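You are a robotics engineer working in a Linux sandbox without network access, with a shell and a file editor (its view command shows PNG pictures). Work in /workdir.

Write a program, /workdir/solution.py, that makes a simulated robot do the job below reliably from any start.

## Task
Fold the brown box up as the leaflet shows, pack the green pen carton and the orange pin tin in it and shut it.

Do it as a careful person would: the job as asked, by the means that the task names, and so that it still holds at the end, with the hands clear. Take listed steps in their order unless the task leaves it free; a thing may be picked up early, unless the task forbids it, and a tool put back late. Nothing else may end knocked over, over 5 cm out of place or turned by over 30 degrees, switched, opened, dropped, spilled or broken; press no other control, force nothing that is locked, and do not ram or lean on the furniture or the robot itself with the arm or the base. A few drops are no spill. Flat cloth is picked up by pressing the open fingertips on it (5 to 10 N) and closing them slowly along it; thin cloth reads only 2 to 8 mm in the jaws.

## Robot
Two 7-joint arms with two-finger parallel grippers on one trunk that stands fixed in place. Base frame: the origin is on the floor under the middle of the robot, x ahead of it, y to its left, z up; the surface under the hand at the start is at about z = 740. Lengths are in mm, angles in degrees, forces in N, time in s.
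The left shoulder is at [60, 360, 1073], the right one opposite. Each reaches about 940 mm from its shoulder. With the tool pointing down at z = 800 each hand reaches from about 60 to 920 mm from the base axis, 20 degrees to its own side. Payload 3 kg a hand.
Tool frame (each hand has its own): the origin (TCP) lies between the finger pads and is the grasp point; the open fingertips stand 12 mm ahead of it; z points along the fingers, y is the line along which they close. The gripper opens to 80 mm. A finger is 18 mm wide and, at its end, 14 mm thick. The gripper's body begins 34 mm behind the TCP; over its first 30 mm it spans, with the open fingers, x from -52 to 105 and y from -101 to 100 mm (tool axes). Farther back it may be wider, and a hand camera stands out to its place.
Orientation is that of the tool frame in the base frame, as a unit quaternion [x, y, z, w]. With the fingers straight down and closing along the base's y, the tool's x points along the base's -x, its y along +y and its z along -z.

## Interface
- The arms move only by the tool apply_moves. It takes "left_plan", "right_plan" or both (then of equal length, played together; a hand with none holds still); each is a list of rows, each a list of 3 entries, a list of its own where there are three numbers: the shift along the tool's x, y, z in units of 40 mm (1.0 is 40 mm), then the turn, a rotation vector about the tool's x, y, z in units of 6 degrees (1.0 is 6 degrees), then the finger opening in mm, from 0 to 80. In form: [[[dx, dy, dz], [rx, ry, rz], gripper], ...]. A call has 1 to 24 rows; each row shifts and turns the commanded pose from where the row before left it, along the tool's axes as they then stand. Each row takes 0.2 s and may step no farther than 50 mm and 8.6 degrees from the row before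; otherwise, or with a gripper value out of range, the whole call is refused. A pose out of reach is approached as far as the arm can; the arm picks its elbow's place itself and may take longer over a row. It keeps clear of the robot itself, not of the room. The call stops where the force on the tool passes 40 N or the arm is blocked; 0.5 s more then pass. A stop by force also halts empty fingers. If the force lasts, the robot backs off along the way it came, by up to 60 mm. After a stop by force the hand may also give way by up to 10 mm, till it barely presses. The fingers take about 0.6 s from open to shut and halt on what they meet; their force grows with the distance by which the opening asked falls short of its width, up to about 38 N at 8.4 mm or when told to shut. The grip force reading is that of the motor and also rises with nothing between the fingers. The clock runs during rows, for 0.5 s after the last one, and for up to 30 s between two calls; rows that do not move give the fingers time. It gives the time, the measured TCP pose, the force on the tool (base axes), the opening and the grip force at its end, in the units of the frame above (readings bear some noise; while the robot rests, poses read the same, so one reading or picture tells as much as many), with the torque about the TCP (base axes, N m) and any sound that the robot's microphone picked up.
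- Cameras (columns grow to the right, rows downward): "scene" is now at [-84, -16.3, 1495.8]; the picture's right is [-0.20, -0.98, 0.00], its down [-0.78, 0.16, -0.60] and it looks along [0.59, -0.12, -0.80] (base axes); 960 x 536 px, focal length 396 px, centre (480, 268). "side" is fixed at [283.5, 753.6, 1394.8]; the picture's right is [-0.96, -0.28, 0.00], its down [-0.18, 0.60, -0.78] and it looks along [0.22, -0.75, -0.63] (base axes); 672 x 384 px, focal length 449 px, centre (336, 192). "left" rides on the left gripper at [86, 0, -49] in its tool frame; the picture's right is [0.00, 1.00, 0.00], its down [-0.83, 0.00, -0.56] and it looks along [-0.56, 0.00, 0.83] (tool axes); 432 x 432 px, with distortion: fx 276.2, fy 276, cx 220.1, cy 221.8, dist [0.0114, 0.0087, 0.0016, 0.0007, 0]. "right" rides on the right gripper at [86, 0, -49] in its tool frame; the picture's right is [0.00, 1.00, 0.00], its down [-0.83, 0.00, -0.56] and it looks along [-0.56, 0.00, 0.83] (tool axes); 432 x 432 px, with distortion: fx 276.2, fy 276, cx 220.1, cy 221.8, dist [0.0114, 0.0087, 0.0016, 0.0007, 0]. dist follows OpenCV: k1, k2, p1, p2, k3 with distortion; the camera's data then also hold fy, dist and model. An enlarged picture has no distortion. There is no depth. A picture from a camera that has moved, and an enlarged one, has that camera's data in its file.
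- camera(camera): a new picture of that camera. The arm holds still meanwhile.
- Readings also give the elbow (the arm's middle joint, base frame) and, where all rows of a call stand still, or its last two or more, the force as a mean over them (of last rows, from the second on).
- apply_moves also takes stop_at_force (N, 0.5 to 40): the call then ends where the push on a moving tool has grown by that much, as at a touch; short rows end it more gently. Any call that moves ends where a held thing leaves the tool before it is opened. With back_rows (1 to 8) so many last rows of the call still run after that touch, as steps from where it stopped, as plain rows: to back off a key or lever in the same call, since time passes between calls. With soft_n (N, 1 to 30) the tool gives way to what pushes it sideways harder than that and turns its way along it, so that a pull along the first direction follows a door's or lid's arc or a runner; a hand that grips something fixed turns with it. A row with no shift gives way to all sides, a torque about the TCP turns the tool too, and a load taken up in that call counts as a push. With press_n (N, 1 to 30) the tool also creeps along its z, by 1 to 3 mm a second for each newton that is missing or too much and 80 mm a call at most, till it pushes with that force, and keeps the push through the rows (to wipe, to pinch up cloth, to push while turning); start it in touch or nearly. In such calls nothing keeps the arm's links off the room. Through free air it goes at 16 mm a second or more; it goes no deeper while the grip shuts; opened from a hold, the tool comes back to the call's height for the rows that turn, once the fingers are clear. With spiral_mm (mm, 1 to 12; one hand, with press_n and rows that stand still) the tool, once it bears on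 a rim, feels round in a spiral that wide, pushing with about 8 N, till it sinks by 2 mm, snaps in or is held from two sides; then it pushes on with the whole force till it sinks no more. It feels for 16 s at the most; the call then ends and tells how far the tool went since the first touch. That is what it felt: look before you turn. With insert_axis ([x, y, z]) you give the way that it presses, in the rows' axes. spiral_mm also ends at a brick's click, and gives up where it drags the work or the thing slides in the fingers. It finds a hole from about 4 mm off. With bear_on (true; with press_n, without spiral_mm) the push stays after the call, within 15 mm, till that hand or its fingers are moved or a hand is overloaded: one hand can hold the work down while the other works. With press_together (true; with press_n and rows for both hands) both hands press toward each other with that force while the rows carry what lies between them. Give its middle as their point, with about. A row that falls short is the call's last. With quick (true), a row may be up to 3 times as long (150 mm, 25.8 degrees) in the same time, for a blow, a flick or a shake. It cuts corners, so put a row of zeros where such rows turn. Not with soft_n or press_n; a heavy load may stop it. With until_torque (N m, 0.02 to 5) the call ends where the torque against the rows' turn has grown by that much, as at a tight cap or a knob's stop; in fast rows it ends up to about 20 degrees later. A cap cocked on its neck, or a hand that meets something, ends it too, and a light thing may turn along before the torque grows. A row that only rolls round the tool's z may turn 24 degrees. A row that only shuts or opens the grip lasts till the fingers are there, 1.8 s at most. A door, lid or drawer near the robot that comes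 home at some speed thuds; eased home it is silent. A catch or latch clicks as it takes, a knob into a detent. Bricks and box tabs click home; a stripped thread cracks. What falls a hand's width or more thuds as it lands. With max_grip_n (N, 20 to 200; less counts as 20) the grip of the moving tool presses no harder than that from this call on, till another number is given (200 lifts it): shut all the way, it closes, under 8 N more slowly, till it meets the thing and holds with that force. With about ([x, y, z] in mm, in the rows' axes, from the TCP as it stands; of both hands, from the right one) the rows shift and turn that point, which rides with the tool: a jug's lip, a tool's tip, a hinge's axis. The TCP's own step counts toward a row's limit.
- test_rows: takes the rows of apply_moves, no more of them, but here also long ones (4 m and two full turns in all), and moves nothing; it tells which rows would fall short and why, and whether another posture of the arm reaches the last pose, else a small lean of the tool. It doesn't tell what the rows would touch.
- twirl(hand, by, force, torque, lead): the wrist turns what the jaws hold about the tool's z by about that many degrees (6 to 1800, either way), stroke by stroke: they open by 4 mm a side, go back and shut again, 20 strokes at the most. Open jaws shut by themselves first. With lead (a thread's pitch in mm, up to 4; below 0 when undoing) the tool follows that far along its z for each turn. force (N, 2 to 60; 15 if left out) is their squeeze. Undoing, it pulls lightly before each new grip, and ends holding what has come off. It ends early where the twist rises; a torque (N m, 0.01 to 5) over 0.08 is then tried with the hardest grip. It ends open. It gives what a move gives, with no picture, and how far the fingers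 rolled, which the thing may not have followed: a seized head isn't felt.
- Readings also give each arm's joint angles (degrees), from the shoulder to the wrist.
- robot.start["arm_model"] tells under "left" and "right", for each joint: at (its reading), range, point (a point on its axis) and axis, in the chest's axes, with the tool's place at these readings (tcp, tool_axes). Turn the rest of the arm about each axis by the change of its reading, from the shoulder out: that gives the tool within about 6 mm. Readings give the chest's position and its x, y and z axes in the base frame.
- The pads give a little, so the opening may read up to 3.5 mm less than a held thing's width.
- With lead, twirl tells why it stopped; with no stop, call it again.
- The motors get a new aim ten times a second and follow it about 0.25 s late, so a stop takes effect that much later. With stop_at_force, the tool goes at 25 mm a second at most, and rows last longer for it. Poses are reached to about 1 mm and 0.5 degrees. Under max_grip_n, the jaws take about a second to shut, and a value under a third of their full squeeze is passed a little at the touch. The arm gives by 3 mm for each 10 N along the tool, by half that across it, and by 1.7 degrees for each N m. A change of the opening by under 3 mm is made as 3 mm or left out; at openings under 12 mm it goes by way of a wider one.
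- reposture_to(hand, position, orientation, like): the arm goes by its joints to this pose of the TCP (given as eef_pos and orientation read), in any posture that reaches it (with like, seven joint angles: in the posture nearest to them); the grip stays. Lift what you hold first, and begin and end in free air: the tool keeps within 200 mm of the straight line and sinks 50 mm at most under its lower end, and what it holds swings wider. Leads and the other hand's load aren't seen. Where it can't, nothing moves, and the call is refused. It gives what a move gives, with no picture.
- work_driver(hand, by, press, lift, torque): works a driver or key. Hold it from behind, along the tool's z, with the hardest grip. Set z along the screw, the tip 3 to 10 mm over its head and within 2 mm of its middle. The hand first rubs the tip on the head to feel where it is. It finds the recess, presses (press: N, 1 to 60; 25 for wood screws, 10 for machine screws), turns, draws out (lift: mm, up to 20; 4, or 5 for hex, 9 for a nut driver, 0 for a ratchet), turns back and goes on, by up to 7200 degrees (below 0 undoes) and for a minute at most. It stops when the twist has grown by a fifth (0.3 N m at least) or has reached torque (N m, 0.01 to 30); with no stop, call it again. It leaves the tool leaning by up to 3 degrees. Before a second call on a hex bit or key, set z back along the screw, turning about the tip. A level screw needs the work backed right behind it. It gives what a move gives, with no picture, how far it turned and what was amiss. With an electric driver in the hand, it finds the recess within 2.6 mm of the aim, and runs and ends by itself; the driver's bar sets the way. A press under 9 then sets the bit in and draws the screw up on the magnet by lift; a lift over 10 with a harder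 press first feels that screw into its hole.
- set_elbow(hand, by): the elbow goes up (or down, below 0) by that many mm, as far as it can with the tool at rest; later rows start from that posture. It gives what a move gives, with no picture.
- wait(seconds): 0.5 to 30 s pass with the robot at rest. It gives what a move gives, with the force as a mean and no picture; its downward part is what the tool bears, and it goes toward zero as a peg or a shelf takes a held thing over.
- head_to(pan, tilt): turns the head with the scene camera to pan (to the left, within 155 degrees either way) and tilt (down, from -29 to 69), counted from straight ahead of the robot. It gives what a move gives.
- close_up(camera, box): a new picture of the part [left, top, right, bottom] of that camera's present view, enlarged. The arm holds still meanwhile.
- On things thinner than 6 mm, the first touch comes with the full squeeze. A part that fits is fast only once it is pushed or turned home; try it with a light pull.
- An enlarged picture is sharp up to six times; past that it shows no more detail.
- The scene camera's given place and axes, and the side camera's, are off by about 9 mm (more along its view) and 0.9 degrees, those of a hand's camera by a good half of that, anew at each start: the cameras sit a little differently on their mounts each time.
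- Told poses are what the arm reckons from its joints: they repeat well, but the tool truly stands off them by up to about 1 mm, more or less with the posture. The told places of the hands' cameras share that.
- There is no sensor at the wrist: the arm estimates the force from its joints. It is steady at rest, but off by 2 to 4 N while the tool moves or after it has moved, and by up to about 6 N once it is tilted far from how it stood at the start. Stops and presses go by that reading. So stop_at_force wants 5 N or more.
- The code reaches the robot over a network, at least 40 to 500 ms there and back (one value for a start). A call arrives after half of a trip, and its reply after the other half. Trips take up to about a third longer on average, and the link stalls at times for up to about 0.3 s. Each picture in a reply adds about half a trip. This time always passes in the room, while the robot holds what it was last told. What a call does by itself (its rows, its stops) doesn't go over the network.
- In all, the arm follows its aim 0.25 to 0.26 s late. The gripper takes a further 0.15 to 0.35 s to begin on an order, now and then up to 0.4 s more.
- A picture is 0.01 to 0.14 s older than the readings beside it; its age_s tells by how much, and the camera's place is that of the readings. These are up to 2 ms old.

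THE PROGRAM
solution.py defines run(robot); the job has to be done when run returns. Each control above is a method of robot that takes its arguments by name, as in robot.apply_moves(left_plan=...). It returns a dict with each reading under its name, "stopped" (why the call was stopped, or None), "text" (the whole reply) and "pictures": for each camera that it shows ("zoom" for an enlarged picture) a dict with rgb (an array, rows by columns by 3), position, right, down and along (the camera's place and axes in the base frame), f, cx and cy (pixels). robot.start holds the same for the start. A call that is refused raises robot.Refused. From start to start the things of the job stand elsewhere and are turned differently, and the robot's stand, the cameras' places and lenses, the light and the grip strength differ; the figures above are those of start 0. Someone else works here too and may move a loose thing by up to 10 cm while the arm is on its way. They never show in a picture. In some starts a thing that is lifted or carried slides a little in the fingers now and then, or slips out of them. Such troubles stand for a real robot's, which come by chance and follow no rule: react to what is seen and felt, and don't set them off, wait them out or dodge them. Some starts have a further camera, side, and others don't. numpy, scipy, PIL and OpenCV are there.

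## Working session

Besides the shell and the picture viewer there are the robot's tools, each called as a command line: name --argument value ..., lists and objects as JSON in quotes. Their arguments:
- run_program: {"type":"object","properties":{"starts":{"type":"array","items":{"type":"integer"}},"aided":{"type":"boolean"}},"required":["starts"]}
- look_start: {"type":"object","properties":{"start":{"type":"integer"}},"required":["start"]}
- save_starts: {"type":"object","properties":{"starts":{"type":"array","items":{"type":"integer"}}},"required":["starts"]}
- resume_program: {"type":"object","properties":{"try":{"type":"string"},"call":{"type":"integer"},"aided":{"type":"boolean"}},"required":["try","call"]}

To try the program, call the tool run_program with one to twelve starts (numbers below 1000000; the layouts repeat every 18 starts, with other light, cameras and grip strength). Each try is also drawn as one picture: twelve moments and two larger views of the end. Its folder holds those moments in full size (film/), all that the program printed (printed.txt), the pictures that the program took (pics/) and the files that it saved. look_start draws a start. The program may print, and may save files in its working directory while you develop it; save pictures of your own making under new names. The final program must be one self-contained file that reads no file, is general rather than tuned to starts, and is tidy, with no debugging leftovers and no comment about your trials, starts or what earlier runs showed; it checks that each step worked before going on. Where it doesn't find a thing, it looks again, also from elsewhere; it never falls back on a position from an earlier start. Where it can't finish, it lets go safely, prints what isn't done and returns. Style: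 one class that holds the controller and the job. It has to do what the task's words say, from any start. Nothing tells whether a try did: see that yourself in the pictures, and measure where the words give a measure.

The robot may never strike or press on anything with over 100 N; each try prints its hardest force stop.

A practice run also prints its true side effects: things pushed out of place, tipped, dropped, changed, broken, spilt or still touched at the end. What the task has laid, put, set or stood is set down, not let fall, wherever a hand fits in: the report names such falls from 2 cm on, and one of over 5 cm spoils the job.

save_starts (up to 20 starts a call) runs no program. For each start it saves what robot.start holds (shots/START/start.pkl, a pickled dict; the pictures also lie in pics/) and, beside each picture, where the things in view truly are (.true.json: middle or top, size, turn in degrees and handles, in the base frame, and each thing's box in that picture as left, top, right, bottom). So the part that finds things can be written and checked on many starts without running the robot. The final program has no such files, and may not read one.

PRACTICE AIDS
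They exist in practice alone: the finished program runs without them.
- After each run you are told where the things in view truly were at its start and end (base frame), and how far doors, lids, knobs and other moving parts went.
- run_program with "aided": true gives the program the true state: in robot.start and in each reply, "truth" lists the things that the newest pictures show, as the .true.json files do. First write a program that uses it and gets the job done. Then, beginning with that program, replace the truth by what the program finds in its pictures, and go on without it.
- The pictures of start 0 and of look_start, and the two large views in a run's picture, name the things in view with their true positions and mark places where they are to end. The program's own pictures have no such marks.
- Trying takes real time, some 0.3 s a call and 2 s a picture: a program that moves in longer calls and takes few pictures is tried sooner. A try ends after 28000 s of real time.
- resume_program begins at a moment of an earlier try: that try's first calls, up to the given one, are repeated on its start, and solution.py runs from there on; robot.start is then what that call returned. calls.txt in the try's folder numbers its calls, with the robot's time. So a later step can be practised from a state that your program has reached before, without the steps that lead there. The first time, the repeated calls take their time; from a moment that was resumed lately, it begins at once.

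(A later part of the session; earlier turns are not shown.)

```bash
cd /workdir && cat src/e_fold.py
```

```text
    # ------------------------------------------------------------ folding

    def insist(self, what, step, tries=8):
        """Repeats a step until it reports that it worked."""
        for _ in range(tries):
            try:
                if step():
                    return
            except InterruptedError:
                self.withdraw()
        raise RuntimeError(f"{what} failed")

    def stand_back(self, hand):
        """Takes a hand that is over the box to its own end of it, out of the other's way."""
        if hand in self.working:
            self.hop(hand, np.array([0, 290 if hand == "left" else -160, 200]), ACROSS[hand])

    def take_hold(self, hand, position, turn, opening=80, *names):
        """Puts one hand down on the card with its elbow out of the way, then measures the box with the other."""
        place, other = self.place, OTHER[hand]
        self.stand_back(other)
        self.hold(hand, np.array(position, float), turn, opening)
        with suppress(self.robot.Refused):
            self.call("set_elbow", hand=hand, by=-120)
        self.look(other, *names)
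        if shifted(self.place, place) > 10:
            raise InterruptedError("the box has moved")

    def push_edge(self, hand, edge, out, turn, want, sink=0.0):
        """Pushes the closed fingers against a flat card's edge till they lag by about so much.

        Returns where they are told to be, and the lag.
        """
        aim, lag = edge + out * THICK, 0.0
        self.hop(hand, aim + out * 5 + 8 * EZ, turn, 0, over=80)
        level = self.touch(hand, 0.3) - 0.1
        if level < -1.5:  # beyond the table's edge: the card gives the height
            self.move(hand, *(self.at(aim + out * shift + 9 * EZ, turn) for shift in (5, -10)), step=8)
            level = max(self.touch(hand, CARD) - 2.1, -1.0)
            self.move(hand, *(self.at(aim + out * shift + 7 * EZ, turn) for shift in (-10, 5)), step=8)
        aim[2] = level - sink
        self.move(hand, self.at(aim + out * 5, turn), step=2)
        for _ in range(3):
            aim = aim - out * min(8, 1.5 * (want - lag))
            self.move(hand, self.at(aim, turn), step=2)
            lag = (self.tip(hand, measured=True)[0] - aim) @ out
            if lag > 0.8 * want:
                break
        return aim, lag

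    def lift(self, hand, name, turn, shift, sink):
        """Raises a flat panel by friction on its edge, far enough for a fingertip to get under it."""
        part = PANELS[name]
        turn = rot(part.axis, -2) @ turn
        aim, lag = self.push_edge(hand, part.hinge + shift * EY + part.out * part.length, part.out, turn, 5.3, sink)
        radius = part.out * (part.length - lag)
        pivot = aim - THICK * part.out - radius
        path = [(pivot + rot(part.axis, angle) @ radius + rot(part.axis, angle / 4) @ part.out * THICK,
                 rot(part.axis, angle / 4) @ turn) for angle in (1.5, 3, 5, *range(8, 49, 4))]
        self.move(hand, *(self.at(*point) for point in path), hold=5)
        position, leaning = path[-1]
        self.move(hand, self.at(position + rot(part.axis, 48) @ part.out * (lag + 5), leaning),
                  self.at([*(aim + part.out * 13)[:2], position[2] + 5], turn), step=8)

    def fold(self, hand, name, top, shift, opening):
        """Bends a raised panel over to an angle and holds it there till the crease has set."""
        part, turn = PANELS[name], ACROSS[hand]
        hinge = part.hinge + shift * EY + CARD / 2 * EZ
        lead = part.out * (THICK if part.out[0] else WIDE / 2)
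        under = np.clip(part.length * ray(self.angle[name] + 3)[2] - 3, 4, 10)

        def arc(angles, grip):
            for angle in angles:
                along, normal = rot(part.axis, angle) @ part.out, rot(part.axis, angle) @ EZ
                edge = hinge + along * (part.length - grip * (angle < 60)) - CARD / 2 * normal
                x, y, z = edge + lead - (under * EZ if angle < 60 else 12 * (EZ if angle < 90 else along))
                yield self.at(np.array([x, y, max(z, 3)]), turn)

        self.hop(hand, hinge + CARD / 2 * EZ + part.out * (part.length + 6) + lead, turn, opening)
        self.move(hand, *arc([*range(6, top, 7), top], 3), step=8)
        self.wait(5)
        self.move(hand, *arc(range(top, int(top * 0.43), -12), 0), step=14)

    def stand_up(self, hand, name, enough, top, turn, shifts=(0, 0), opening=0):
        """Lifts and folds a panel until it stays up by enough; the shifts say where along y the fingers go.

        A second lift aims lower, as fingers that ride up on the edge lose it.
        """
        for flat, sink in ((13, 0.0), (25, 1.5)):
            if self.angle[name] < flat:
                self.lift(hand, name, turn, shifts[0], sink)
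                self.look(hand, name)
            if 8 < self.angle[name] <= enough:
                self.fold(hand, name, top, shifts[1], opening)
                self.look(hand, name)
        return self.angle[name] > enough

    def fold_side(self):
        """Folds one more side up: the first where the blank lies, by the hand that has the most room there."""
        flat = [side for side in SIDES if side not in self.standing_sides()]
        if not flat:
            return True
        side, hand = max(product(flat, HANDS if len(flat) > 1 else ["right"]),
                         key=lambda choice: min(self.margin(choice, self.place), 30) + 12 * (choice[1] == "right"))
        self.make_room((side, hand), *((other, "right") for other in flat if other != side), "front")
        name, m = f"{side} side", OUTWARD[hand]
        self.take_hold(OTHER[hand], (-(78 if len(flat) > 1 else 60) * SIDES[side], -95 * m, CARD), ALONG, 80, name)
        return self.stand_up(hand, name, 78, 158, ACROSS[hand], (0, 55 * m))

    def fold_ear(self, hand, side, end):
        """Hooks an ear inward with one finger, then pinches it to its side wall till the crease has set."""
        name, k, m, turn = f"{side} {end} ear", SIDES[side], ENDS[end], ACROSS[hand]

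        def at(x, y, opening=70, height=27, turn=turn):
            """The outer finger's pad, x inward from the ear's hinge and y toward the box's middle."""
            return self.at(np.array([k * (HALF_X - x - opening / 2), m * (78.3 - y), height]), turn)

        if self.angle[name] < 45:
            leaning = rot(EY, 3 * k) @ turn
            tip = 59 * ray(self.angle[name])[2]
            self.hop(hand, np.array([k * (HALF_X + min(7, 25 - tip)), m * 120.3, 17]), leaning, 70)
            hook = ((0, -42), (18, -42), (34, -34), (42, -20), (42, -10))
            self.move(hand, *(at(x, y, 70, 17, leaning) for x, y in hook), step=10)
            self.move(hand, at(20, -40), at(0, -74), step=14)
        else:
            self.hop(hand, np.array([k * (HALF_X - 35), m * 152.3, 27]), turn, 70)
        self.move(hand, *(at(x, y, 56) for x, y in ((-42, -74), (-42, -42), (-26, -5), (-22, 12))), opening=56, step=14)
        self.move(hand, at(-12, 20, 36), opening=36, step=4)
        pinch = 19 if end == "front" else 14
        self.move(hand, at(-2, 24, pinch), opening=pinch, step=4)
        self.wait(4)
        self.move(hand, at(-3, 24, 40), opening=40, step=7)
        self.move(hand, at(-4, 24), opening=70, step=8)
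        self.move(hand, at(-12, 24), at(-12, 24, height=85), step=25)
        self.look(hand, name)

    def fold_ears(self, end):
        """Folds in both ears at the front or the back, while the other hand holds the box."""
        names = [f"{side} {end} ear" for side in SIDES]
        if end == "front":
            self.make_room("front")
            self.take_hold("left", (0, 148, CARD), ALONG, 80, *names)
        else:
            self.make_room("back ears")
            self.take_hold("right", *WALL_HOLD[30], *names)
        for side, name in zip(SIDES, names):
            if self.angle[name] < 72:
                self.fold_ear("right" if end == "front" else "left", side, end)
        return all(self.angle[name] >= 72 for name in names)

    def front_stand(self, y, z, tilt, opening, leading=False):
        """The right hand in the plane of the front wall's roll: its outer finger's pad, or its inner finger's back."""
        turn = rot(EX, tilt)
        shift = -(opening / 2 + THICK) if leading else opening / 2
        return self.at(np.array([0, y, z]) + shift * turn @ EY, turn @ ALONG)

    def on_inner_wall(self, wall, curl, radius, opening=0, tilt=24):
        """The right hand's leading fingertip on the inner wall, with the front wall raised and curled so far."""
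        slope = wall + curl
        _, y, z = (np.array([0, -HALF_Y, CARD / 2]) + WALL * ray(180 - wall) + 6.8 * ray(180 - wall - curl / 3)
                   + radius * ray(180 - slope) + CARD / 2 * ray(270 - slope))
        return self.front_stand(y, z + THICK * max(0, ray(slope + tilt - 180)[2]), tilt, opening, leading=True)

    def slope(self):
        """How far the inner wall has turned from lying flat."""
        return self.angle["front wall"] + self.angle["wall top"] + self.angle["inner wall"]

    def lift_front_wall(self):
        """Raises the front wall's three panels by friction on the far edge, which sets the first crease."""
        length = -PANELS["inner wall"].solid[:, 1].min() - HALF_Y
        aim, lag = self.push_edge("right", -(HALF_Y + length) * EY, -EY, rot(EX, -2) @ ALONG, 3.4)
        radius = length - lag
        self.place = np.append(spread(self.place, [(0, aim[1] + THICK + radius + HALF_Y)])[0], self.place[2])

        def at(radius, angle, tilt):
            _, y, z = radius * ray(180 - angle)
            return self.front_stand(y - HALF_Y, aim[2] + z, tilt, 0, leading=True)

        self.move("right", *(at(radius, angle, 0.35 * angle - 2) for angle in (1, 2, 3, 5, *range(8, 45, 4))))
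        self.wait(2)
        self.move("right", at(radius, 36, 11), at(radius + 10, 28, 11), self.front_stand(-215, 25, 5, 0, True), step=12)

    def curl_front_wall(self):
        """Bends the inner wall up with a low, flat push, which sets its own crease."""
        self.hop("right", np.array([0, -222, 12]), ALONG, 0, over=25)
        for step, points in ((4, [(-203, 6, 4), (-191, 7, 4), (-190, 13, 4), (-188, 21, 5), (-185, 29, 6)]),
                             (1.2, [(-178, 32, 7), (-168, 32, 8)]),
                             (4, [(-154, 33, 12), (-141, 30, 20), (-133, 23, 24)])):
            self.move("right", *(self.front_stand(y, z, tilt, 0, leading=True) for y, z, tilt in points), step=step)
        self.wait(3)

    def raise_front_wall(self):
        """Raises the front wall by the inner wall, kept about square to it so that the fingertip doesn't slide."""
        self.move("right", *(self.on_inner_wall(wall, curl, 17)
                             for wall, curl in ((8, 108), (20, 101), (35, 96), (50, 93), (62, 90), (74, 85))), step=5)
        self.wait(3)
        self.move("right", *(self.on_inner_wall(wall, curl, 20) for wall, curl in ((60, 72), (40, 60), (20, 55))),
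                  step=10)

    def roll_front_wall(self):
        """The outer finger holds the curled wall upright; the other sweeps its inner wall down behind the ears."""
        self.hop("right", np.array([0, -200, 40]), rot(EX, 24) @ ALONG, 50)
        self.move("right", *(self.on_inner_wall(wall, 56, radius, 50, tilt)
                             for wall, radius, tilt in ((25, 20, 24), (45, 22, 33), (65, 24, 42))),
                  step=6, turn=2.5, jolts=0)
        for y, z, tilt, opening in ((-112, 35, 46, 50), (-98, 42, 48, 50), (-86, 44, 45, 50), (-85.5, 42, 30, 46),
                                    (-85.5, 35, 14, 42), (-85, 28, 5, 39), (-84, 26, 0, 35)):
            goal = self.front_stand(y, z, tilt, opening)
            self.move("right", goal, opening=opening, step=3, turn=2.5, hold=1, jolts=0)
            if apart(goal, self.tcp("right"))[0] > 6.5:
                raise InterruptedError("the inner wall has caught on the ears")

    def seat_front_wall(self):
        """Pinches the doubled wall, then bears on it with the palm while the inner finger guides its tabs home."""
        def go(y, z, opening, tilt=0):
            turn = rot(EX, tilt) @ ALONG
            self.move("right", self.at([0, y, z + PALM] + PALM * turn[:, 2], turn),
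                      opening=opening, step=1.5, turn=1.5, hold=2)

        for point in ((-70.5, 25, 29), (-74, 25, 22), (-76, 22, 14)):
            go(*point)
        for _ in range(4):
            go(-78.5, 20, 0)
            if self.now["right_opening"] < 2 * CARD + 1:
                raise InterruptedError("the wall isn't in the fingers")
            for _ in range(3):
                if self.now["right_opening"] > 3 * CARD + 1:  # the tabs stick on the floor; a roll lifts them
                    go(-83, 22, 0, 12)
                    go(-78.5, 22, 0)
            middle, height = self.tip("right", measured=True)[0][1], 10
            go(middle, 20, 13)
            go(middle, height, 13)
            for tilt in (-4.5, -4.5, -4.5, -6, -3):
                go(middle, height, 13, tilt)
                height = np.clip(height - min(4.5, (30 - self.now["right_contact_force"][2]) / 2.5), -3, 10)
            if self.clicks >= 2:
                return self.wait(3)
            go(middle, 20, 13)

    def fold_front_wall(self):
        """Rolls the front wall over the ears, till both of its tabs have clicked into the floor."""
        name = "front wall"
        self.make_room("front")
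        self.take_hold("left", (0, 148, CARD), ALONG, 80, name)
        if self.slope() < 40:
            self.lift_front_wall()
            self.curl_front_wall()
        elif self.angle[name] < 40:
            self.hop("right", np.array([0, -200, 30]), rot(EX, 24) @ ALONG, 0)
            self.move("right", self.on_inner_wall(0, 55, 17), self.on_inner_wall(3, 85, 17), step=6)
        if self.angle[name] < 40:
            self.raise_front_wall()
            self.look("right", name)
        if self.slope() < 40:
            return False
        try:
            if self.angle[name] < 80:
                self.roll_front_wall()
            else:
                self.hop("right", np.array([0, -70, 26]), ALONG, 40)
            self.seat_front_wall()
        finally:
            self.grip("right", 80)  # the inner wall may spring up, and would wedge itself between the fingers
        self.look("right", name)
        if self.clicks < 2 or self.angle[name] < 80:
            return False
        self.angle.update(dict.fromkeys(LOCKED_BY_TABS, 90.0))
        return True

    def hold_lid(self, name):
        self.make_room(name)
        self.take_hold("right", *LID_HOLD, name)

    def fold_flap(self):
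        """The flap stays short of square, as its spring against the front wall is what keeps the lid shut."""
        self.hold_lid("lid flap")
        return self.stand_up("left", "lid flap", 50, 112, ALONG, opening=50)

    def fold_wing(self, side):
        name = f"{side} lid wing"
        self.hold_lid(name)
        return self.stand_up("left", name, 86, 165, ACROSS["left"], (0, 8))

    def lid_slope(self):
        """How far the lid has turned from lying open; at 180 it is shut."""
        return self.angle["back wall"] + self.angle["lid"]

    def behind_lid(self, angle, opening):
        """The left hand, leaning back, with the back of its leading finger on the lid near its far edge."""
        if angle <= 60:
            point = 209 * ray(angle) + 15 * LEANING[:, 2]
        else:
            wall = min(angle, 100) - min((angle - 60) / 2, 10)
            point = WALL * ray(wall) + (LID - 14.2) * ray(angle) + CARD / 2 * ray(angle - 90)
        return self.at(point + [0, HALF_Y, CARD / 2] + LEANING[:, 1] * (opening / 2 + THICK), LEANING)

    def come_from_behind(self, goal, opening, distance=60):
        position, turn = self.in_box_frame(goal)
        self.hop("left", position + distance * EY, turn, opening, over=200)
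        self.move("left", goal, step=12)

    def fold_back_wall(self):
        """Lifts the lid by its flap, then pushes it upright from behind, while the other hand holds the tray."""
        def on_flap(angle, off=0):
            tilt = angle * 45 / 70 - 10
            return self.at((WALL + LID + min(angle / 4, 3)) * ray(angle) + (14 + off) * ray(90 + tilt)
                           + [0, HALF_Y, CARD / 2], rot(EX, tilt) @ ALONG)

        self.make_room("lid")
        self.park("left")
        self.look("right", "back wall")
        self.pinch("right", *FRONT_GRIP)
        self.look("left", "back wall")
        if self.angle["back wall"] < 15:
            self.hop("left", np.array([0, 289.7, 90]), ALONG, 56)
            self.move("left", on_flap(0, 50), on_flap(0), step=12)
            self.grip("left", 0)
            self.move("left", *(on_flap(angle) for angle in range(0, 71, 5)), step=18)
            self.wait(3)
            self.move("left", *(on_flap(angle) for angle in range(70, 34, -5)), step=18)
            self.grip("left", 56)
            self.move("left", on_flap(35, 60))
        self.come_from_behind(self.behind_lid(20, 0), 0)
        self.move("left", *(self.behind_lid(angle, 0) for angle in range(25, 111, 5)), step=20)
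        self.wait(3)
        self.move("left", *(self.behind_lid(angle, 0) for angle in range(105, 19, -5)), step=20)
        position, turn = self.tip("left")
        self.move("left", self.at(position + 50 * EY, turn))
        self.look("left", "back wall")
        self.park("left")
        self.grip("right", 40)
        return self.angle["back wall"] > 15

    def astride_lid(self, angle, radius=72):
        """The open left hand with one fingertip rolling on the lid, till the other backs the wall from behind."""
        corner = THICK * (angle < 150)
        radius = min(radius, 67 / abs(ray(angle)[1])) + corner
        point = [0, HALF_Y, WALL + CARD / 2] + radius * ray(angle) + CARD / 2 * ray(angle - 90)
        return self.at(point + (40 + corner) * LEANING[:, 1], LEANING)

    def on_flap(self, lid, flap, lean, radius=29, off=0):
        """The right hand's fingertips against the flap's outer face."""
        turn = rot(EX, lean) @ ACROSS["right"]
        return self.at([0, HALF_Y - off, WALL + CARD / 2] + LID * ray(lid) + radius * ray(lid + flap)
                       + CARD / 2 * ray(lid + flap - 90) + WIDE / 2 * turn[:, 0], turn)

    def bring_lid_over(self):
        """The left hand pushes the lid up and over, while the right holds the tray."""
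        self.hold("right", *WALL_HOLD[45], depth=5, over=100)
        if self.lid_slope() < 60:
            self.come_from_behind(self.behind_lid(20, 80), 80)
            self.move("left", *(self.behind_lid(angle, 80) for angle in range(25, 101, 5)), step=18)
            self.move("left", *(self.astride_lid(angle) for angle in range(115, 144, 4)), step=8)
        else:  # with the lid's crease set, only a push near the hinge lets the wings slide over the ears
            self.come_from_behind(self.astride_lid(143, 0), 80, 230)
            self.move("left", self.astride_lid(143), step=8)
        position, turn = self.tip("right")
        self.move("right", self.at(position + 7 * EZ, turn), self.at(position + [0, -50, 10], turn), step=10)

    def tuck_flap(self):
        """The left hand lowers the lid and presses it home, while the right steers the flap in."""
        self.move("left", *(self.astride_lid(angle) for angle in (147, 150, 153, 156, 159)), step=4)
        if apart(self.aim["left"], self.tcp("left"))[0] > 8:
            raise InterruptedError("the lid has caught")
        self.move("right", self.on_flap(159, 45, 40, off=45), self.on_flap(159, 45, 40, off=15), step=15)
        self.move("right", *(self.on_flap(159, flap, max(25, 53.5 - 0.3 * flap)) for flap in range(45, 109, 9)), step=4)
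        self.play({"left": [self.astride_lid(angle) for angle in range(160, 168)],
                   "right": [self.on_flap(160 + i, 108, 25, 29 - i / 2) for i in range(8)]}, step=3)
        position, turn = self.tip("right")
        self.move("right", self.at(position + [0, -12, 2], turn), self.at(position + [0, -60, 20], turn), step=8)
        for angles in (range(168, 173, 2), range(174, 183, 2)):
            self.move("left", *(self.astride_lid(angle) for angle in angles), step=3)
            if apart(self.aim["left"], self.tcp("left"))[0] > 8:
                raise InterruptedError("the flap has caught on the front wall")
        self.wait(3)
        position, turn = self.tip("left")
        self.move("left", *(self.at(position + [0, y, z], turn) for y, z in ((2, 2), (5, 13), (19, 30))), step=5)

    def is_shut(self):
        """Measures the lid, with the hands clear of it."""
        self.park("left")
        view = self.look("right", "back wall", "lid")
        hidden = (view.masks[CARTON] & self.silhouette(view)).sum() < 300
        return hidden and self.angle["back wall"] > 80 and self.lid_slope() > 174

    def shut(self):
        """Shuts the lid, with its flap behind the front wall."""
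        self.make_room("lid")
        if self.is_shut():
            return True
        if self.lid_slope() < 15:
            self.fold_back_wall()
            return False
        self.look("right")
        if self.lid_slope() < 150:
            self.bring_lid_over()
        else:
            self.come_from_behind(self.astride_lid(143), 80, 30)
            self.hop("right", *self.in_box_frame(self.on_flap(159, 45, 40, off=45)), 60)
        self.tuck_flap()
        return self.is_shut()

    # ------------------------------------------------------------ the job

    def steps(self):
        """The job in the leaflet's order; each step tells whether it worked."""
        steps = [("finding the blank", self.find_blank), ("surveying the table", self.survey)]
        steps += [("folding one side up", self.fold_side), ("folding the other side up", self.fold_side)]
        steps += [("folding the front ears in", lambda: self.fold_ears("front")),
                  ("rolling the front wall over them", self.fold_front_wall),
                  ("folding the back ears in", lambda: self.fold_ears("back")),
                  ("folding the lid's flap", self.fold_flap)]
        steps += [(f"folding the lid's {side} wing", lambda side=side: self.fold_wing(side)) for side in SIDES]
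        steps += [("folding the back wall up", self.fold_back_wall)]
        steps += [(f"packing the {name}", lambda name=name: self.pack(name)) for name in GOODS]
        return steps + [("shutting the lid", self.shut)]

    def run(self):
        steps = self.steps()
        try:
            while steps:
                self.insist(*steps[0])
                steps.pop(0)
            self.park(*HANDS)
            print("The box is folded, packed and shut.")
        except Exception as trouble:  # whatever goes wrong, the hands let go and come clear
            self.withdraw()
            left = "; ".join(what for what, _ in steps) or "moving the hands away"
            print(f"Stopped: {trouble}. Not done: {left}.")


def run(robot):
    BoxJob(robot).run()
```

```bash
cd /workdir && cat src/d_room.py
```

```text
    # ------------------------------------------------------------ making room

    def clearance(self, places, points):
        """How far points of a thing stay from what stands on the table; the leaflet leans back by half its height."""
        return sample(self.clear, cells(spread(places, points) - 0.5 * points[:, 2:] * (1, 0))).min(-1)

    def margin(self, name, places):
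        """The least of clearance, support and reach that a step has with the box at these places."""
        room = STATIONS[name]
        margins = [self.clearance(places, room.points), least(self.support, places, room.support)]
        wrists = [(hand, spread(places, [wrist])[..., 0, :]) for hand, wrist in room.wrists]
        margins += [reach_margin(hand, wrist) for hand, wrist in wrists]
        margins += [arm_margin(hand, wrist, point) for (hand, wrist), (other, point) in product(wrists, wrists)
                    if other != hand]
        margins += [np.maximum(shifted(places, place) - 50, -24) for step, place in self.dead_ends if step == name]
        return np.min(margins, 0)

    def standing_sides(self):
        return [side for side in SIDES if self.angle[f"{side} side"] > 78]

    def route(self, names):
        """A place for the box for these steps and all later ones, with as few shifts as leave enough room."""
        names = [*names, *ORDER[ORDER.index(names[-1]) + 1:]]
        margins = [self.margin(name, PLACES) for name in names]
        place, route = self.place, {}
        for i, name in enumerate(names):
            for end in range(len(names), i, -1):
                shared = np.min(margins[i:end], 0)
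                if shared[abs(PLACES[:, 2]) < 15].max() > 22:
                    break
            movable = i > 0 or self.standing_sides()
            if movable and self.margin(name, place) < min(15, shared.max() - 6):
                effort = 0.03 * shifted(PLACES, place) + 0.4 * abs(PLACES[:, 2])
                place = PLACES[np.argmax(np.minimum(shared, 30) - effort)]
            route[name] = place
        return route

    def swept(self, route):
        """The distance map of the area that the card and the fingertips cover along a route."""
        area, previous = empty_map(), self.place
        for name, place in route.items():
            room = STATIONS[name]
            paint(area, cells(spread(place, room.points[room.points[:, 2] < 25])))
            paint(area, cells(spread([previous, place], room.outline).reshape(-1, 2)))
            previous = place
        return distance_to(area)

    def make_room(self, *names):
        """Puts goods that are in the way aside, and shifts the box to where the first of these steps can be done."""
        self.station = None
        for _ in range(3):
            route = self.route(names)
            for item in GOODS:
                if item in self.goods and least(self.swept(route), self.goods[item], GOODS[item].outline) < 5:
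                    self.insist(f"putting the {item} aside", lambda: self.put_aside(item, route))
            if np.array_equal(route[names[0]], self.place):
                break
            self.drag(route[names[0]])
        if self.margin(names[0], self.place) < -25:
            raise RuntimeError("there is no room to work")
        self.station = names[0]

    def pinch(self, hand, position, turn, thickness):
        """Takes a standing wall lightly between the fingers."""
        self.hop(hand, position, turn, 40)
        self.grip(hand, thickness - 3)
        if not thickness - 2 < self.now[f"{hand}_opening"] < thickness + 5:
            raise InterruptedError("the wall isn't in the fingers")

    def drag(self, goal):
        """Slides the box by its front wall or, while that still lies flat, by a side wall."""
        grips = [("right", *FRONT_GRIP)] if self.clicks >= 2 else [
            (hand, np.array([SIDES[side] * HALF_X, 0, 30]), ACROSS[hand], CARD)
            for side, hand in product(self.standing_sides(), HANDS)]
        hand, position, turn, thickness = max(
            grips, key=lambda grip: reach_margin(grip[0], spread([self.place, goal], [grip[1]])).min())
        self.park(OTHER[hand])
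        self.look(hand)
        self.pinch(hand, position, turn, thickness)
        self.move(hand, self.at(position + EZ, turn), self.at(position + EZ, turn, goal), self.at(position, turn, goal),
                  step=10, turn=2, hold=2)
        self.place = goal
        self.grip(hand, 40)
        self.look(hand)

    # ------------------------------------------------------------ the goods

    def hand_for(self, place):
        """The right hand works at a place unless that is too near its shoulder; the other one is parked."""
        hand = "right" if np.linalg.norm(place[:2] - SHOULDER["right"]) > REACH[0] else "left"
        self.park(OTHER[hand])
        return hand

    def locate(self, name):
        """Measures one of the goods from right above it; if it isn't there, looks round for it."""
        elsewhere = [(0, -60, 260), (0, -260, 260), (180, -260, 260), (-120, -260, 260)]
        for tries, stand in enumerate([None] * 4 + elsewhere + [None] * 3):
            if name in self.goods:
                last = self.goods.pop(name)
                view = self.view_from(self.hand_for(last), (0, 0, 120), ALONG, place=(*last[:2], 0))
                place, misfit = self.spot(view, name)
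                if place is not None:
                    self.goods[name] = place
                    if misfit < 1 + tries / 4 and np.linalg.norm((place - last)[:2]) < 30:
                        if np.linalg.norm(place[:2] - SHOULDER["right"]) < FARTHEST + 5:
                            return place
                        self.draw_near(name)
            else:
                view = self.overview() if stand is None else self.view_from(
                    self.hand_for(spread(self.place, [stand])[0]), stand, ALONG)
                place, _ = self.spot(view, name)
                if place is not None:
                    self.goods[name] = place
        raise RuntimeError(f"the {name} can't be found")

    def draw_near(self, name):
        """Slides one of the goods that lies out of reach toward the shoulder, under the leaning right hand."""
        x, y = self.goods[name][:2] - SHOULDER["right"]
        place = (*self.goods[name][:2], np.degrees(np.arctan2(y, x)))
        excess, turn = np.hypot(x, y) - FARTHEST + 20, rot(EY, -22) @ ALONG
        self.hop("right", np.array([-10, 0, 45]), turn, 0, place=place)
        self.move("right", *(self.at([along, 0, height], turn, place) for along, height in (
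            (-10, GOODS_HEIGHT + 0.5), (-10 - excess, GOODS_HEIGHT + 0.5), (-10 - excess, 45))), step=4)
        self.goods[name][:2] = spread(place, [(-excess, 0)])[0]

    def grasp_margin(self, hand, name, places, box):
        """How clear a hand on one of the goods stays of other things, of the other one and of the box's walls."""
        hull = hand_hull(GRASP_HEIGHT * EZ, ALONG, GOODS[name].width + 16)
        walls = paint(empty_map(), cells(spread(box, band(HALF_X + 3, -HALF_Y - 3, HALF_Y))))
        margins = [self.clearance(places, hull * (1, 1, 0.3)), reach_margin(hand, places[:, :2], FARTHEST)]
        if self.standing_sides() or box is not self.place:
            margins.append(least(distance_to(walls), places, hull[:8]))
        for other in self.goods.keys() - {name}:
            taken = distance_to(paint(empty_map(), cells(spread(self.goods[other], GOODS[other].outline))))
            margins.append(least(taken, places, np.vstack([GOODS[name].outline, hull[:4, :2]])) - 5)
        return np.min(margins, 0)

    def pick(self, hand, name):
        """Takes one of the goods, just located, and tells the hand's place."""
        x, y, yaw = self.goods[name]
        yaws = [yaw] if name == CARTON else -OUTWARD[hand] * np.arange(-30, 121, 15)
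        places = np.array([(x, y, handy(hand, yaw)) for yaw in yaws])
        place = places[np.argmax(np.minimum(self.grasp_margin(hand, name, places, self.place), 20)
                                 - 0.02 * abs(places[:, 2] + 45 * OUTWARD[hand]))]
        inside = self.in_box(name, 0) and self.angle["front wall"] > 45
        self.hop(hand, 32 * EZ, ALONG, GOODS[name].width + (10 if inside else 16), place=place)
        if self.move(hand, self.at((13 if inside else GRASP_HEIGHT + 1) * EZ, ALONG, place), step=4, feel=12):
            raise InterruptedError("the fingers met something")
        self.grip(hand, GOODS[name].width - 8)
        if not self.holds_well(hand, name):
            raise InterruptedError(f"the {name} isn't well in the fingers")
        return place

    def holds(self, hand, name):
        return abs(self.now[f"{hand}_opening"] - GOODS[name].width + 1.5) < 4

    def holds_well(self, hand, name):
        """Whether a hand holds one of the goods, and the carton near its middle, by where its end shows."""
        if name != CARTON or not self.holds(hand, name):
            return self.holds(hand, name)
        view, along = self.picture(hand), np.arange(-20, 89, 2)
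        top = [[(x, y, TIP + GRASP_HEIGHT - GOODS_HEIGHT) for y in range(-14, 15, 4)] for x in along]
        shown = along[sample(view.masks[name], self.project(view, carried(self.tcp(hand), top))).mean(1) > 0.4]
        return len(shown) == 0 or abs(shown[-1] - GOODS[name].outline[:, 0].max()) < 14

    def lower(self, hand, name, place, height, check):
        """Brings what a hand holds to a place, checks the hold, and tells whether it gets down to this height."""
        over = 80 if self.standing_sides() else 36
        place = (*place[:2], handy(hand, place[2]))
        with suppress(InterruptedError):
            self.hop(hand, over * EZ, ALONG, over=over, place=place)
            if check(hand, name):
                self.move(hand, self.at(height * EZ, ALONG, place), step=4, feel=10)
                return self.tip(hand, measured=True)[0][2] < height + 12
        return False

    def carry(self, name, goal, height):
        """Sets one of the goods down at a goal or, if it has slid or meets something, back where it lay."""
        hand = self.hand_for(self.goods[name])
        origin = self.pick(hand, name)
        self.carrying = True
        if not self.lower(hand, name, goal, height, self.holds_well) and self.holds(hand, name):
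            self.lower(hand, name, origin, GRASP_HEIGHT, self.holds)
        self.carrying = False
        self.goods[name] = np.append(self.tcp(hand)[:2, 3], goal[2])
        self.grip(hand, GOODS[name].width + 10)
        self.rise(hand)
        self.park("left")

    def put_aside(self, name, route):
        """Sets one of the goods down clear of the box's route, unless it is clear or no place is better."""
        area, outline, origin = self.swept(route), GOODS[name].outline, self.locate(name)
        gap = least(area, origin, outline)
        places = np.array(list(product(range(240, 840, 12), range(-420, int(route["lid"][1]) + 70, 12),
                                       range(-30, 121, 15))), float)
        safety = np.min([least(self.support, places, outline) - 10,
                         self.grasp_margin("right", name, places, route["lid"]),
                         reach_margin(self.hand_for(origin), places[:, :2], FARTHEST)], 0)
        room = np.min([least(area, places, outline) - 10, safety, 6 * safety], 0)
        effort = (0.02 * np.linalg.norm(places[:, :2] - origin[:2], axis=1)
                  - 0.1 * np.minimum(0, reach_margin("right", places[:, :2], FARTHEST - 100)))
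        place = places[np.argmax(np.minimum(room, 20) - effort)]
        if gap >= 5 or least(area, place, outline) < gap + 10:
            return True
        self.carry(name, place, GRASP_HEIGHT + 0.5)
        return np.linalg.norm(place[:2] - self.locate(name)[:2]) < 20

    def in_box(self, name, margin):
        """Whether one of the goods lies within the walls, by this margin."""
        outline = np.c_[spread(self.goods[name], GOODS[name].outline), np.zeros(len(GOODS[name].outline))]
        x, y, _ = carried(np.linalg.inv(frame(self.place)), outline).T
        return abs(x).max() < 92 - margin and -76 + margin < y.min() and y.max() < 80 - margin

    def pack(self, name):
        """Lays one of the goods in the box: the carton toward the front, the tin behind it."""
        y, yaw = (-17, 0) if name == CARTON else (36, 90)
        self.look("right")
        self.locate(name)
        if not self.in_box(name, 5):
            self.carry(name, [*spread(self.place, [(0, y)])[0], self.place[2] + yaw], 13)
            self.look("right")
            self.locate(name)
        if self.in_box(name, 5):
            del self.goods[name]
        return name not in self.goods
```

```bash
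cd /workdir && cat src/c_see.py; cat dev/log.py; cat sm.sh; cat /tmp/fw.py
```

```text
    # ------------------------------------------------------------ seeing

    def picture(self, camera):
        """A new picture. A hand's own fingers get no vote in it, as they mirror the table's colour."""
        view = develop(camera, self.call("camera", camera=camera)["pictures"][camera])
        for side in (-1, 1) if camera in HANDS else ():
            finger = (FINGER + self.now[f"{camera}_opening"] / 2 * EY) * (1, side, 1)
            covered = paint(np.zeros(view.card.shape, np.uint8), self.project(view, carried(self.tcp(camera), finger)))
            view.vote[covered > 0] = 0
        return view

    def camera_pose(self, view):
        mount = self.mount[view.camera]
        return view.pose @ pose(mount[:3], rot(mount[3:], 1))

    def project(self, view, points):
        camera = self.camera_pose(view)
        rays = (points - camera[:3, 3]) @ camera[:3, :3] @ view.lens.T
        return rays[..., :2] / np.maximum(rays[..., 2:], 20)

    def from_above(self, view, image):
        """An image as it falls on the map of the table."""
        pixels = self.project(view, np.dstack([MAP_POINTS, empty_map() + TABLE])).astype(np.float32)
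        return cv2.remap(image.astype(np.float32), pixels[..., 0], pixels[..., 1], cv2.INTER_LINEAR)

    def silhouette(self, view):
        """The pixels that the box should cover, as it is now thought to lie and to be folded."""
        canvas = np.zeros(view.card.shape, np.uint8)
        for name, transform in panel_frames(self.place, self.angle).items():
            paint(canvas, self.project(view, carried(transform, PANELS[name].solid)))
        return canvas

    def rims(self, view, names):
        """Points on these panels' rims: their panel, their place on it, their pixel and its outward normal."""
        frames, found = panel_frames(self.place, self.angle), []
        for name in names:
            points, along, outward = PANELS[name].rim.transpose(1, 0, 2)
            middle, ahead, beyond, above = (self.project(view, carried(frames[name], points + shift))
                                            for shift in (0, along, outward, EZ))
            normals = (ahead - middle)[:, ::-1] * (1, -1)
            normals *= (np.sign(((beyond - middle) * normals).sum(1)) / (np.hypot(*normals.T) + 1e-9))[:, None]
            points = points + np.sign(((above - middle) * normals).sum(1))[:, None] * CARD / 2 * EZ
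            pixels = self.project(view, carried(frames[name], points))
            shown = np.all((pixels > 5) & (pixels < np.array(view.card.shape[::-1]) - 6), 1)
            found.append([part[shown] for part in (np.full(len(points), list(PANELS).index(name)),
                                                   points, pixels, normals)])
        return [np.concatenate(parts) for parts in zip(*found)]

    def contour(self, view):
        """Those rim points that lie on the box's silhouette."""
        rims, covered = self.rims(view, PANELS), self.silhouette(view)
        outer = sum(sample(covered, rims[2] + out * rims[3]) for out in (2.5, 5)) < 0.5
        return [part[outer] for part in rims]

    def likeness(self, view, names=()):
        """How well the model covers the brown in a picture, and these panels' rims lie on edges."""
        score = float((self.silhouette(view) * view.vote).sum())
        if names:
            _, _, pixels, normals = self.rims(view, names)
            contrast = abs(sample(view.light, pixels + 3 * normals) - sample(view.light, pixels - 3 * normals))
            score += 60 * np.minimum(contrast, 0.4)[sample(view.vote, pixels) != 0].sum()
        return score

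    def scan(self, view, names):
        """Tries every angle of each of these panels and keeps the best."""
        def score(angles):
            self.angle.update(angles)
            return self.likeness(view, list(angles))

        for name in names:
            self.angle.update(max(bendings(name), key=score))

    def placed(self, owners, points):
        """Points, each given on its own panel, in the base frame."""
        frames = panel_frames(self.place, self.angle)
        frames = np.array([frames[name] for name in PANELS])[owners]
        return np.einsum("nij,nj->ni", frames[:, :3, :3], points) + frames[:, :3, 3]

    def align(self, view, names=(), width=4):
        """Takes the nearby place that has the most of the outline on edges, leaving out what hangs on these panels."""
        owners, points, _, normals = self.contour(view)
        steady = np.array([not hangs_on(name, names) for name in PANELS])[owners]
        points = carried(np.linalg.inv(frame(self.place)), self.placed(owners, points)[steady])
        places = self.place + NEARBY
        pixels = self.project(view, np.insert(spread(places, points), 2, points[:, 2] + TABLE, axis=2))
        inside, outside = (sample(view.vote, pixels + out * normals[steady]) for out in (-width, width))
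        self.place = places[np.argmax((inside - outside).sum(1) - 0.15 * shifted(places, self.place))]

    def fit(self, views, cameras=()):
        """Fits the box's place, its bent creases and these cameras' mounts to the card's edges."""
        bent = [name for name, angle in self.angle.items() if angle or self.angle.get(PANELS[name].parent, 0) > 45]
        values = np.concatenate([self.place, [self.angle[name] for name in bent], *map(self.mount.get, cameras)])
        expected = np.append(values[:3 + len(bent)], np.zeros(6 * len(cameras)))
        trust = 1 / np.array([200, 200, 60] + [4] * len(bent) + [6, 6, 15, 0.6, 0.6, 0.6] * len(cameras)) ** 2

        def adopt(values):
            self.place = values[:3]
            self.angle.update(zip(bent, values[3:]))
            self.mount.update(zip(cameras, values[3 + len(bent):].reshape(-1, 6)))

        def errors(values):
            adopt(values)
            return np.concatenate([((self.project(view, self.placed(owners, points)) - pixels) * normals).sum(1)
                                   for view, owners, points, pixels, normals in edges])

        for reach in (30, 20, 12, 8, 5, 4) if cameras else (14, 9, 6, 4, 4):
            edges = []
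            for view in views:
                owners, points, pixels, normals = self.contour(view)
                offsets, found = card_edges(view, pixels, normals, reach)
                edges.append((view, owners[found], points[found], (pixels + offsets[:, None] * normals)[found],
                              normals[found]))
            error, change = errors(values), np.zeros(len(values))
            slopes = np.array([(errors(values + 0.02 * unit) - error) / 0.02 for unit in np.eye(len(values))])
            for _ in range(8):
                weighted = slopes / (4 + 4 * (5 * (error + change @ slopes) / reach) ** 2) ** (1 if cameras else 1.5)
                change = -np.linalg.solve(weighted @ slopes.T + np.diag(trust),
                                          weighted @ error + trust * (values - expected))
            values = values + change
            adopt(values)

    def agrees(self, view, tolerance=0.2):
        """Whether card lies just inside the model's silhouette and none just outside, where that can be seen."""
        _, _, pixels, normals = self.contour(view)
        inside, outside = (sample(view.vote, pixels + out * normals) for out in (-3, 3))
        right, wrong = ((inside > 0.5) & (outside < 0)).sum(), ((inside < -0.7) | (outside > 0.7)).sum()
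        return right > 25 and wrong < tolerance * right

    def match(self, view, names=()):
        """Brings the model into line with a picture, after these panels were worked on."""
        expected = self.place
        self.align(view, names)
        for _ in range(2):
            self.scan(view, names)
            self.fit([view])
        return self.agrees(view, 0.4 if shifted(self.place, expected) < 8 else 0.2)

    def search(self, view):
        """Looks for the box, as it is now folded, all over the table."""
        votes, best = self.from_above(view, view.vote), (0, None)
        middle = np.array([450.0, 100.0])
        left, top = cells(middle).astype(int)
        for yaw in range(-180, 180, 5):
            self.place = np.array([*middle, yaw])
            shape = self.from_above(view, self.silhouette(view))
            kernel = np.pad(2 * shape - cv2.dilate(shape, np.ones((13, 13))), 125)[top:top + 251, left:left + 251]
            scores = cv2.filter2D(votes, -1, kernel, borderType=cv2.BORDER_CONSTANT)
            if scores.max() > best[0]:
                best = scores.max(), np.array([*MAP_POINTS.reshape(-1, 2)[scores.argmax()], yaw])
        if best[1] is not None:
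            self.place = best[1]
            self.match(view)
        return best[1] is not None

    def overview(self, pan=5):
        """A picture of the whole table, with the arms out of the way."""
        self.park(*HANDS)
        self.call("head_to", pan=pan, tilt=53)
        return self.picture("scene")

    def view_from(self, hand, position, turn, opening=80, place=None):
        self.hop(hand, np.array(position, float), turn, opening, over=position[2], place=place)
        return self.picture(hand)

    def look(self, hand, *names):
        """Measures the box with a hand's camera; if it isn't as expected, looks for it from afar first."""
        at_lid = self.angle["left back ear"] > 45 and not any("ear" in name for name in names)
        stand = (0, -115, 200) if hand == "right" else (0, 290 if at_lid else 200, 200)
        stand, turn = ((-130, 40, 260), ALONG) if "lid" in names else (stand, ACROSS[hand])
        holder = self.working - {hand}
        for pan in (5, -15, 25, None):
            place, angles = self.place, dict(self.angle)
            view = self.view_from(hand, stand, turn, 0)
            if self.match(view, names):
                if holder - self.working:
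                    raise InterruptedError("the other hand had to let go")
                return view
            self.place, self.angle = place, angles
            if pan is not None:
                view = self.overview(pan)
                if not self.match(view, names) and not self.search(view):
                    self.place, self.angle = place, angles
        raise RuntimeError("the box can't be made out")

    def calibrate(self, hand, overview):
        """Learns from the flat blank's outline how a hand's camera and the head's sit on their mounts."""
        side = OUTWARD[hand]
        views = [self.view_from(hand, (x, 68 + side * y, height), rot(EZ, -side * yaw) @ ALONG)
                 for x, y, height, yaw in ((0, 185, 260, 90), (30, 95, 160, 90), (-50, 60, 200, 0))]
        self.park(hand)
        self.align(views[0], width=10)
        self.fit([overview, *views], ["scene", hand])
        return all(map(self.agrees, [overview, *views]))

    def find_blank(self):
        """Finds the flat blank, and calibrates the cameras on it."""
        for pan in (5, -15, 25):
            self.mount = {camera: np.zeros(6) for camera in self.mount}
            view = self.overview(pan)
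            if self.search(view) and all(self.calibrate(hand, view) for hand in HANDS):
                return True
        return False

    def spot(self, view, name):
        """The place of one of the goods in a picture, or None, and its outline's misfit there; under 1 is good."""
        camera, solid = self.camera_pose(view), GOODS[name].solid
        mask = cv2.morphologyEx(view.masks[name].astype(np.uint8), cv2.MORPH_CLOSE, np.ones((5, 5)))
        fan = np.array([(rot(EZ, angle) @ EX)[:2] for angle in range(0, 360, 10)]).T

        def errors(place, pixels):
            excess = (self.project(view, carried(frame(place, 1), solid)) @ fan).max(0) - (pixels @ fan).max(0)
            return excess - np.clip(excess.mean(), -1, 2.5)

        best = (np.inf, None)
        for blob in sorted(cv2.findContours(mask, cv2.RETR_EXTERNAL, cv2.CHAIN_APPROX_NONE)[0], key=len)[-8:]:
            pixels = blob[:, 0].astype(float)
            rays = np.c_[pixels, np.ones(len(pixels))] @ np.linalg.inv(view.lens).T @ camera[:3, :3].T
            depths = (TABLE + 12 - camera[2, 3]) / np.minimum(rays[:, 2], -0.05)
            middle, size, yaw = cv2.minAreaRect((camera[:3, 3] + depths[:, None] * rays)[:, :2].astype(np.float32))
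            if min(size) < 15 or max(size) > 190 or sample(self.support, cells([middle]))[0] < -30:
                continue
            scale = depths.mean() / view.lens[0, 0]
            result = least_squares(errors, [*middle, yaw + 90 * (size[0] < size[1])], args=(pixels,),
                                   loss="soft_l1", max_nfev=30)
            misfit = np.sqrt(np.mean(result.fun ** 2)) * scale / (1.5 + scale)
            if misfit < best[0]:
                best = misfit, result.x
        return best[::-1]

    def survey(self):
        """Maps the table top and what stands on it, and finds the goods."""
        view = self.overview()
        table = (self.from_above(view, view.table) > 0.5).astype(np.uint8)
        own, card = (self.from_above(view, image) > 0.3 for image in (self.silhouette(view), view.card))
        _, labels, stats, _ = cv2.connectedComponentsWithStats(cv2.morphologyEx(table, cv2.MORPH_OPEN, np.ones((5, 5))))
        large = [label for label in range(1, len(stats)) if stats[label, cv2.CC_STAT_AREA] > 1500]
        if not large:
            return False
        top = paint(empty_map(), np.argwhere(np.isin(labels, large))[:, ::-1])
        self.support = -distance_to(top)
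        for name in GOODS:
            place, _ = self.spot(view, name)
            if place is not None:
                self.goods[name] = place
                shape = paint(np.zeros(view.card.shape, np.uint8),
                              self.project(view, carried(frame(place), GOODS[name].solid)))
                own |= self.from_above(view, shape) > 0.5
        others = (self.support > 9) & (table == 0) & (distance_to(own) > np.where(card, 40, 12))
        self.clear = distance_to(cv2.morphologyEx(others.astype(np.uint8), cv2.MORPH_OPEN, np.ones((3, 3))))
        return True



import pickle, time, traceback, os
np.set_printoptions(precision=1, suppress=True, linewidth=220)
RESUME = None
LAST = None
exec(open('/workdir/dev/conf.py').read())
def truth_pose(tr):
    b=tr['brown box']; pts=[((0,0),b['centre'][:2])]
    for n,p in {'back wall':(0,81.5),'front wall':(0,-81.5),'left side':(-91.5,0),'right side':(91.5,0),'lid':(0,136.6),'lid flap':(0,289.7)}.items():
        if n in tr and tr[n]['pivot'][2]<743 and abs(tr.get('back wall',{'now':0})['now'] if 'lid' in n else 0)<2: pts.append((p,tr[n]['pivot'][:2]))
    if len(pts)<3: return np.r_[b['centre'][:2],b['yaw']]
    A=np.array([p for p,_ in pts],float);B=np.array([p for _,p in pts],float);a=A-A.mean(0);c=B-B.mean(0)
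    t=np.arctan2((a[:,0]*c[:,1]-a[:,1]*c[:,0]).sum(),(a*c).sum());R=rot(EZ,np.degrees(t))[:2,:2]
    return np.r_[B.mean(0)-R@A.mean(0),np.degrees(t)]
def short(n): return ''.join(w[0] for w in (n.split() if isinstance(n,str) else [n[0],'side',n[1]])).upper()
class Logged(BoxJob):
    def __init__(s,robot):
        super().__init__(robot); s.n=0; s.T={}; s.fresh={}; s.depth=0; s.f=open('log.txt','w',buffering=1); s.views=[]; s.first=0; s.npic=0
        if RESUME:
            path=RESUME[min(RESUME,key=lambda t:abs(t-robot.start['t']))] if isinstance(RESUME,dict) else RESUME
            d=pickle.load(open(path,'rb')); s.__dict__.update(d)
            if isinstance(RESUME,dict):
                s.aim={h:s.tcp(h) for h in HANDS}; s.working={h for h in HANDS if apart(s.aim[h],PARKED[h])[0]>20}
    def log(s,*a): print('%4d %6.1f'%(s.n,s.now.get('t',0)),'  '*s.depth+' '.join(map(str,a)),file=s.f)
    def call(s,control,**k):
        s.n+=1
        try: r=super().call(control,**k)
        except s.robot.Refused as e:
            s.n-=1; s.log('REFUSED',control,str(e)[:200]); raise
        if r.get('truth'):
            s.fresh={t['name'].replace('brown box ',''):t for t in r['truth']}; s.T.update(s.fresh)
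        x=[l for l in r['text'].split('\n') if l and not l.startswith(('t:','left_','right_','chest','head ','left joints','right joints','stopped in row','stops so far'))]
        if control!='camera' and x: s.log('!',' | '.join(x)[:260])
        if 'out of reach' in r['text'] or 'leant' in r['text']: s.log('joints',*[np.round(s.now[h+'_joint angles']).astype(int).tolist() for h in HANDS],*[np.round(s.tip(h,True)[0]) for h in HANDS])
        if r.get('stopped'): s.log('STOP',r['stopped'][:80],[np.round(r[h+'_contact_force']).tolist() for h in HANDS])
        if control=='reposture_to': s.log('posture',k['hand'],np.round(r[k['hand']+'_joint angles']))
        if control=='camera': s.views.append((s.n,k['camera'],r['pictures'][k['camera']],s.fresh,s.place.copy(),dict(s.angle)))
        return r
    def play(s,paths,**k):
        r=super().play(paths,**k)
        if s.fresh and 'brown box' in s.fresh:
            cur={n:t['now'] for n,t in s.fresh.items() if n in s.angle}; last=s.__dict__.setdefault('lastang',{})
            ch={n:a for n,a in cur.items() if abs(a-last.get(n,0))>2.5}; last.update(ch); b=s.fresh['brown box']; bp=np.r_[b['centre'][:2],b['yaw'],b['tilt']]
            moved=np.abs(bp-s.__dict__.get('lastpos',bp*0)).max()>1.5
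            if moved: s.lastpos=bp
            if ch or moved: s.log('~',' '.join('%s=%.0f'%(short(n),a) for n,a in sorted(ch.items())),bp if moved else '')
        for h in paths:
            d,a=apart(s.aim[h],s.tcp(h)); F=np.array(s.now[h+'_contact_force'])
            if d>3.5 or a>2.5 or np.linalg.norm(F)>8 or VERBOSE:
                s.log('.',h[0],'cmd',s.tip(h)[0],'off',s.tip(h,True)[0]-s.tip(h)[0],'a%.1f'%a,'F',np.round(rot(EZ,-s.place[2])@F),'o',s.now[h+'_opening'],'g%.0f'%s.now[h+'_gripper_force'],*(['j',np.round(s.now[h+'_joint angles'])] if d>3.5 and np.linalg.norm(F)<6 else []))
        return r
    def state(s):
        o='est %s '%s.place+' '.join('%s=%.0f'%(short(n),a) for n,a in s.angle.items() if abs(a)>.5)
        if 'brown box' in s.fresh:
            o+=' | err %s '%(s.place-truth_pose(s.fresh))+' '.join('%s=%.0f'%(short(n),t['now']) for n,t in s.fresh.items() if n in s.angle and (abs(t['now']-s.angle[n])>3))
        return o
    def match(s,view,names=()):
        r=super().match(view,names); s.log('match',view.camera,r,s.state()); return r
    def spot(s,view,name):
        p,w=super().spot(view,name); t=s.fresh.get(name)
        s.log('spot',view.camera,name[-3:],p,w,*(['true',t['centre'],t['yaw']] if t else [])); return p,w
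    def route(s,first):
        r=super().route(first); last=None; o=[]
        for n,p in r.items():
            if p is not last: o.append(str(np.round(p)))
            o.append('%s%.0f'%(short(n),s.margin(n,p))); last=p
        s.log('route',*o); return r
    def steps(s):
        out=[]
        for i,(w,f) in enumerate(super().steps()):
            def g(i=i,w=w,f=f):
                d={k:v for k,v in s.__dict__.items() if k not in('robot','now','f','views')}; d['first']=i; d['depth']=0
                if not os.path.exists(f'state{i}.pkl'): pickle.dump(d,open(f'state{i}.pkl','wb'))
                s.log(f'==== {i} {w}'); r=f(); s.log('=>',r,s.state()); return r
            out.append((w,g))
        return out[s.first:LAST]
def wrap(name):
    old=getattr(BoxJob,name)
    def new(s,*a,**k):
        s.log('>',name,*[x for x in a if isinstance(x,(str,int,float)) or (isinstance(x,(np.ndarray,list,tuple)) and np.ndim(x)==1)]); s.depth+=1
        try: r=old(s,*a,**k)
        except InterruptedError as e: s.log('interrupted:',str(e)[:70]); raise
        finally: s.depth-=1
        if r is not None and name in('push_edge','touch','lift_front_wall'): s.log('  =',r)
        return r
    setattr(Logged,name,new)
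for _n in 'withdraw hold push_edge lift fold fold_ear drag pick lower put_aside lift_front_wall curl_front_wall roll_front_wall seat_front_wall pinch search'.split(): wrap(_n)
def run(robot):
    j=Logged(robot)
    try: j.run()
    except Exception: print(traceback.format_exc()[-1500:])
    j.log('mount',j.mount)
    if SAVE: pickle.dump(j.views,open('views.pkl','wb'))
    print('calls',j.n,'t',j.now.get('t'))
_c=Logged.call
def _call(s,control,**k):
    if control=='set_elbow': e0=np.array(s.now[k['hand']+'_elbow']); p0=s.tip(k['hand'],True)[0]
    r=_c(s,control,**k)
    if control=='set_elbow': s.log('elbow',k['hand'],np.round(e0),np.round(r[k['hand']+'_elbow']),'tip',s.tip(k['hand'],True)[0]-p0,'F',np.round(r[k['hand']+'_contact_force']))
    return r
Logged.call=_call
for _n in 'raise_front_wall draw_near'.split(): wrap(_n)
def _hw(s,hand,name):
    r=BoxJob.holds_well(s,hand,name)
    if name==CARTON and s.holds(hand,name):
        view=develop(hand,s.views[-1][2]); along=np.arange(-20,89,2)
        top = [[(x, y, TIP + GRASP_HEIGHT - GOODS_HEIGHT) for y in range(-14, 15, 4)] for x in along]
        g=sample(view.masks[name], s.project(view, carried(s.tcp(hand), top))).mean(1)
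        t=s.fresh.get(name)
        s.log('holds',r,''.join(str(min(9,int(v*10))) for v in g),along[g>.4][-1:],*([np.round(carried(np.linalg.inv(s.tcp(hand)),t['centre']))] if t else []))
    return r
Logged.holds_well=_hw
#!/bin/sh
# sm.sh run-prefix : troubles per try
for r in runs/$1_start*; do echo "--- ${r#runs/}"; grep "====\|STOP.*limit\|STOP.*block\|interrupted\|False\|withdraw\|REFUSED\|thud" $r/log.txt | sed -E 's/^ *([0-9]+) +[0-9.]+/\1/; s/ +/ /g; s/the force on the tool passed its limit/LIMIT/; s/stopped in //; s/ est .*//; s/ \(t.*//' | cut -c1-90 | awk '/====/{printf "[%s@%s] ", $3, $1; next} {printf "\n   %s ", $0}'; echo; done
import re,glob,sys
for f in sorted(glob.glob('runs/0[5-9]*_start*/log.txt')):
    n=int(f[5:8])
    if n<int(sys.argv[1]): continue
    L=open(f).read().split('\n')
    idx=[i for i,l in enumerate(L) if '> curl_front_wall' in l]
    if not idx: continue
    i=idx[0]; c0=int(L[i].split()[0]); st={'FW':0,'IW':0,'WT':0}; hist={}
    for l in L[i-4:i+30]:
        if 'match' in l and int(l.split()[0])>c0: err=re.search(r'err \[(.*?)\]',l)[1]; break
        if ' ~ ' in l:
            for k,v in re.findall(r' (FW|IW|WT)=(-?\d+)',l): st[k]=int(v)
            hist[int(l.split()[0])-c0]=(st['FW'],st['WT'],st['IW'])
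    g=re.findall(r'o 0.0 g(\d+)','\n'.join(L[i-8:i]))
    aim=[l for l in L[i-8:i] if '= (array' in l]
    a=re.search(r'\[(.*)\]\), np.float64\((....)',aim[0]) if aim else None
    print(f[5:-8].replace('_start',':').ljust(9),'g',g[-1] if g else '',a and a[1].replace(' ','')[3:],a and a[2],*['%d:%d/%d/%d'%(k,*v) for k,v in hist.items() if k>=4],'err',err.split()[1])
```

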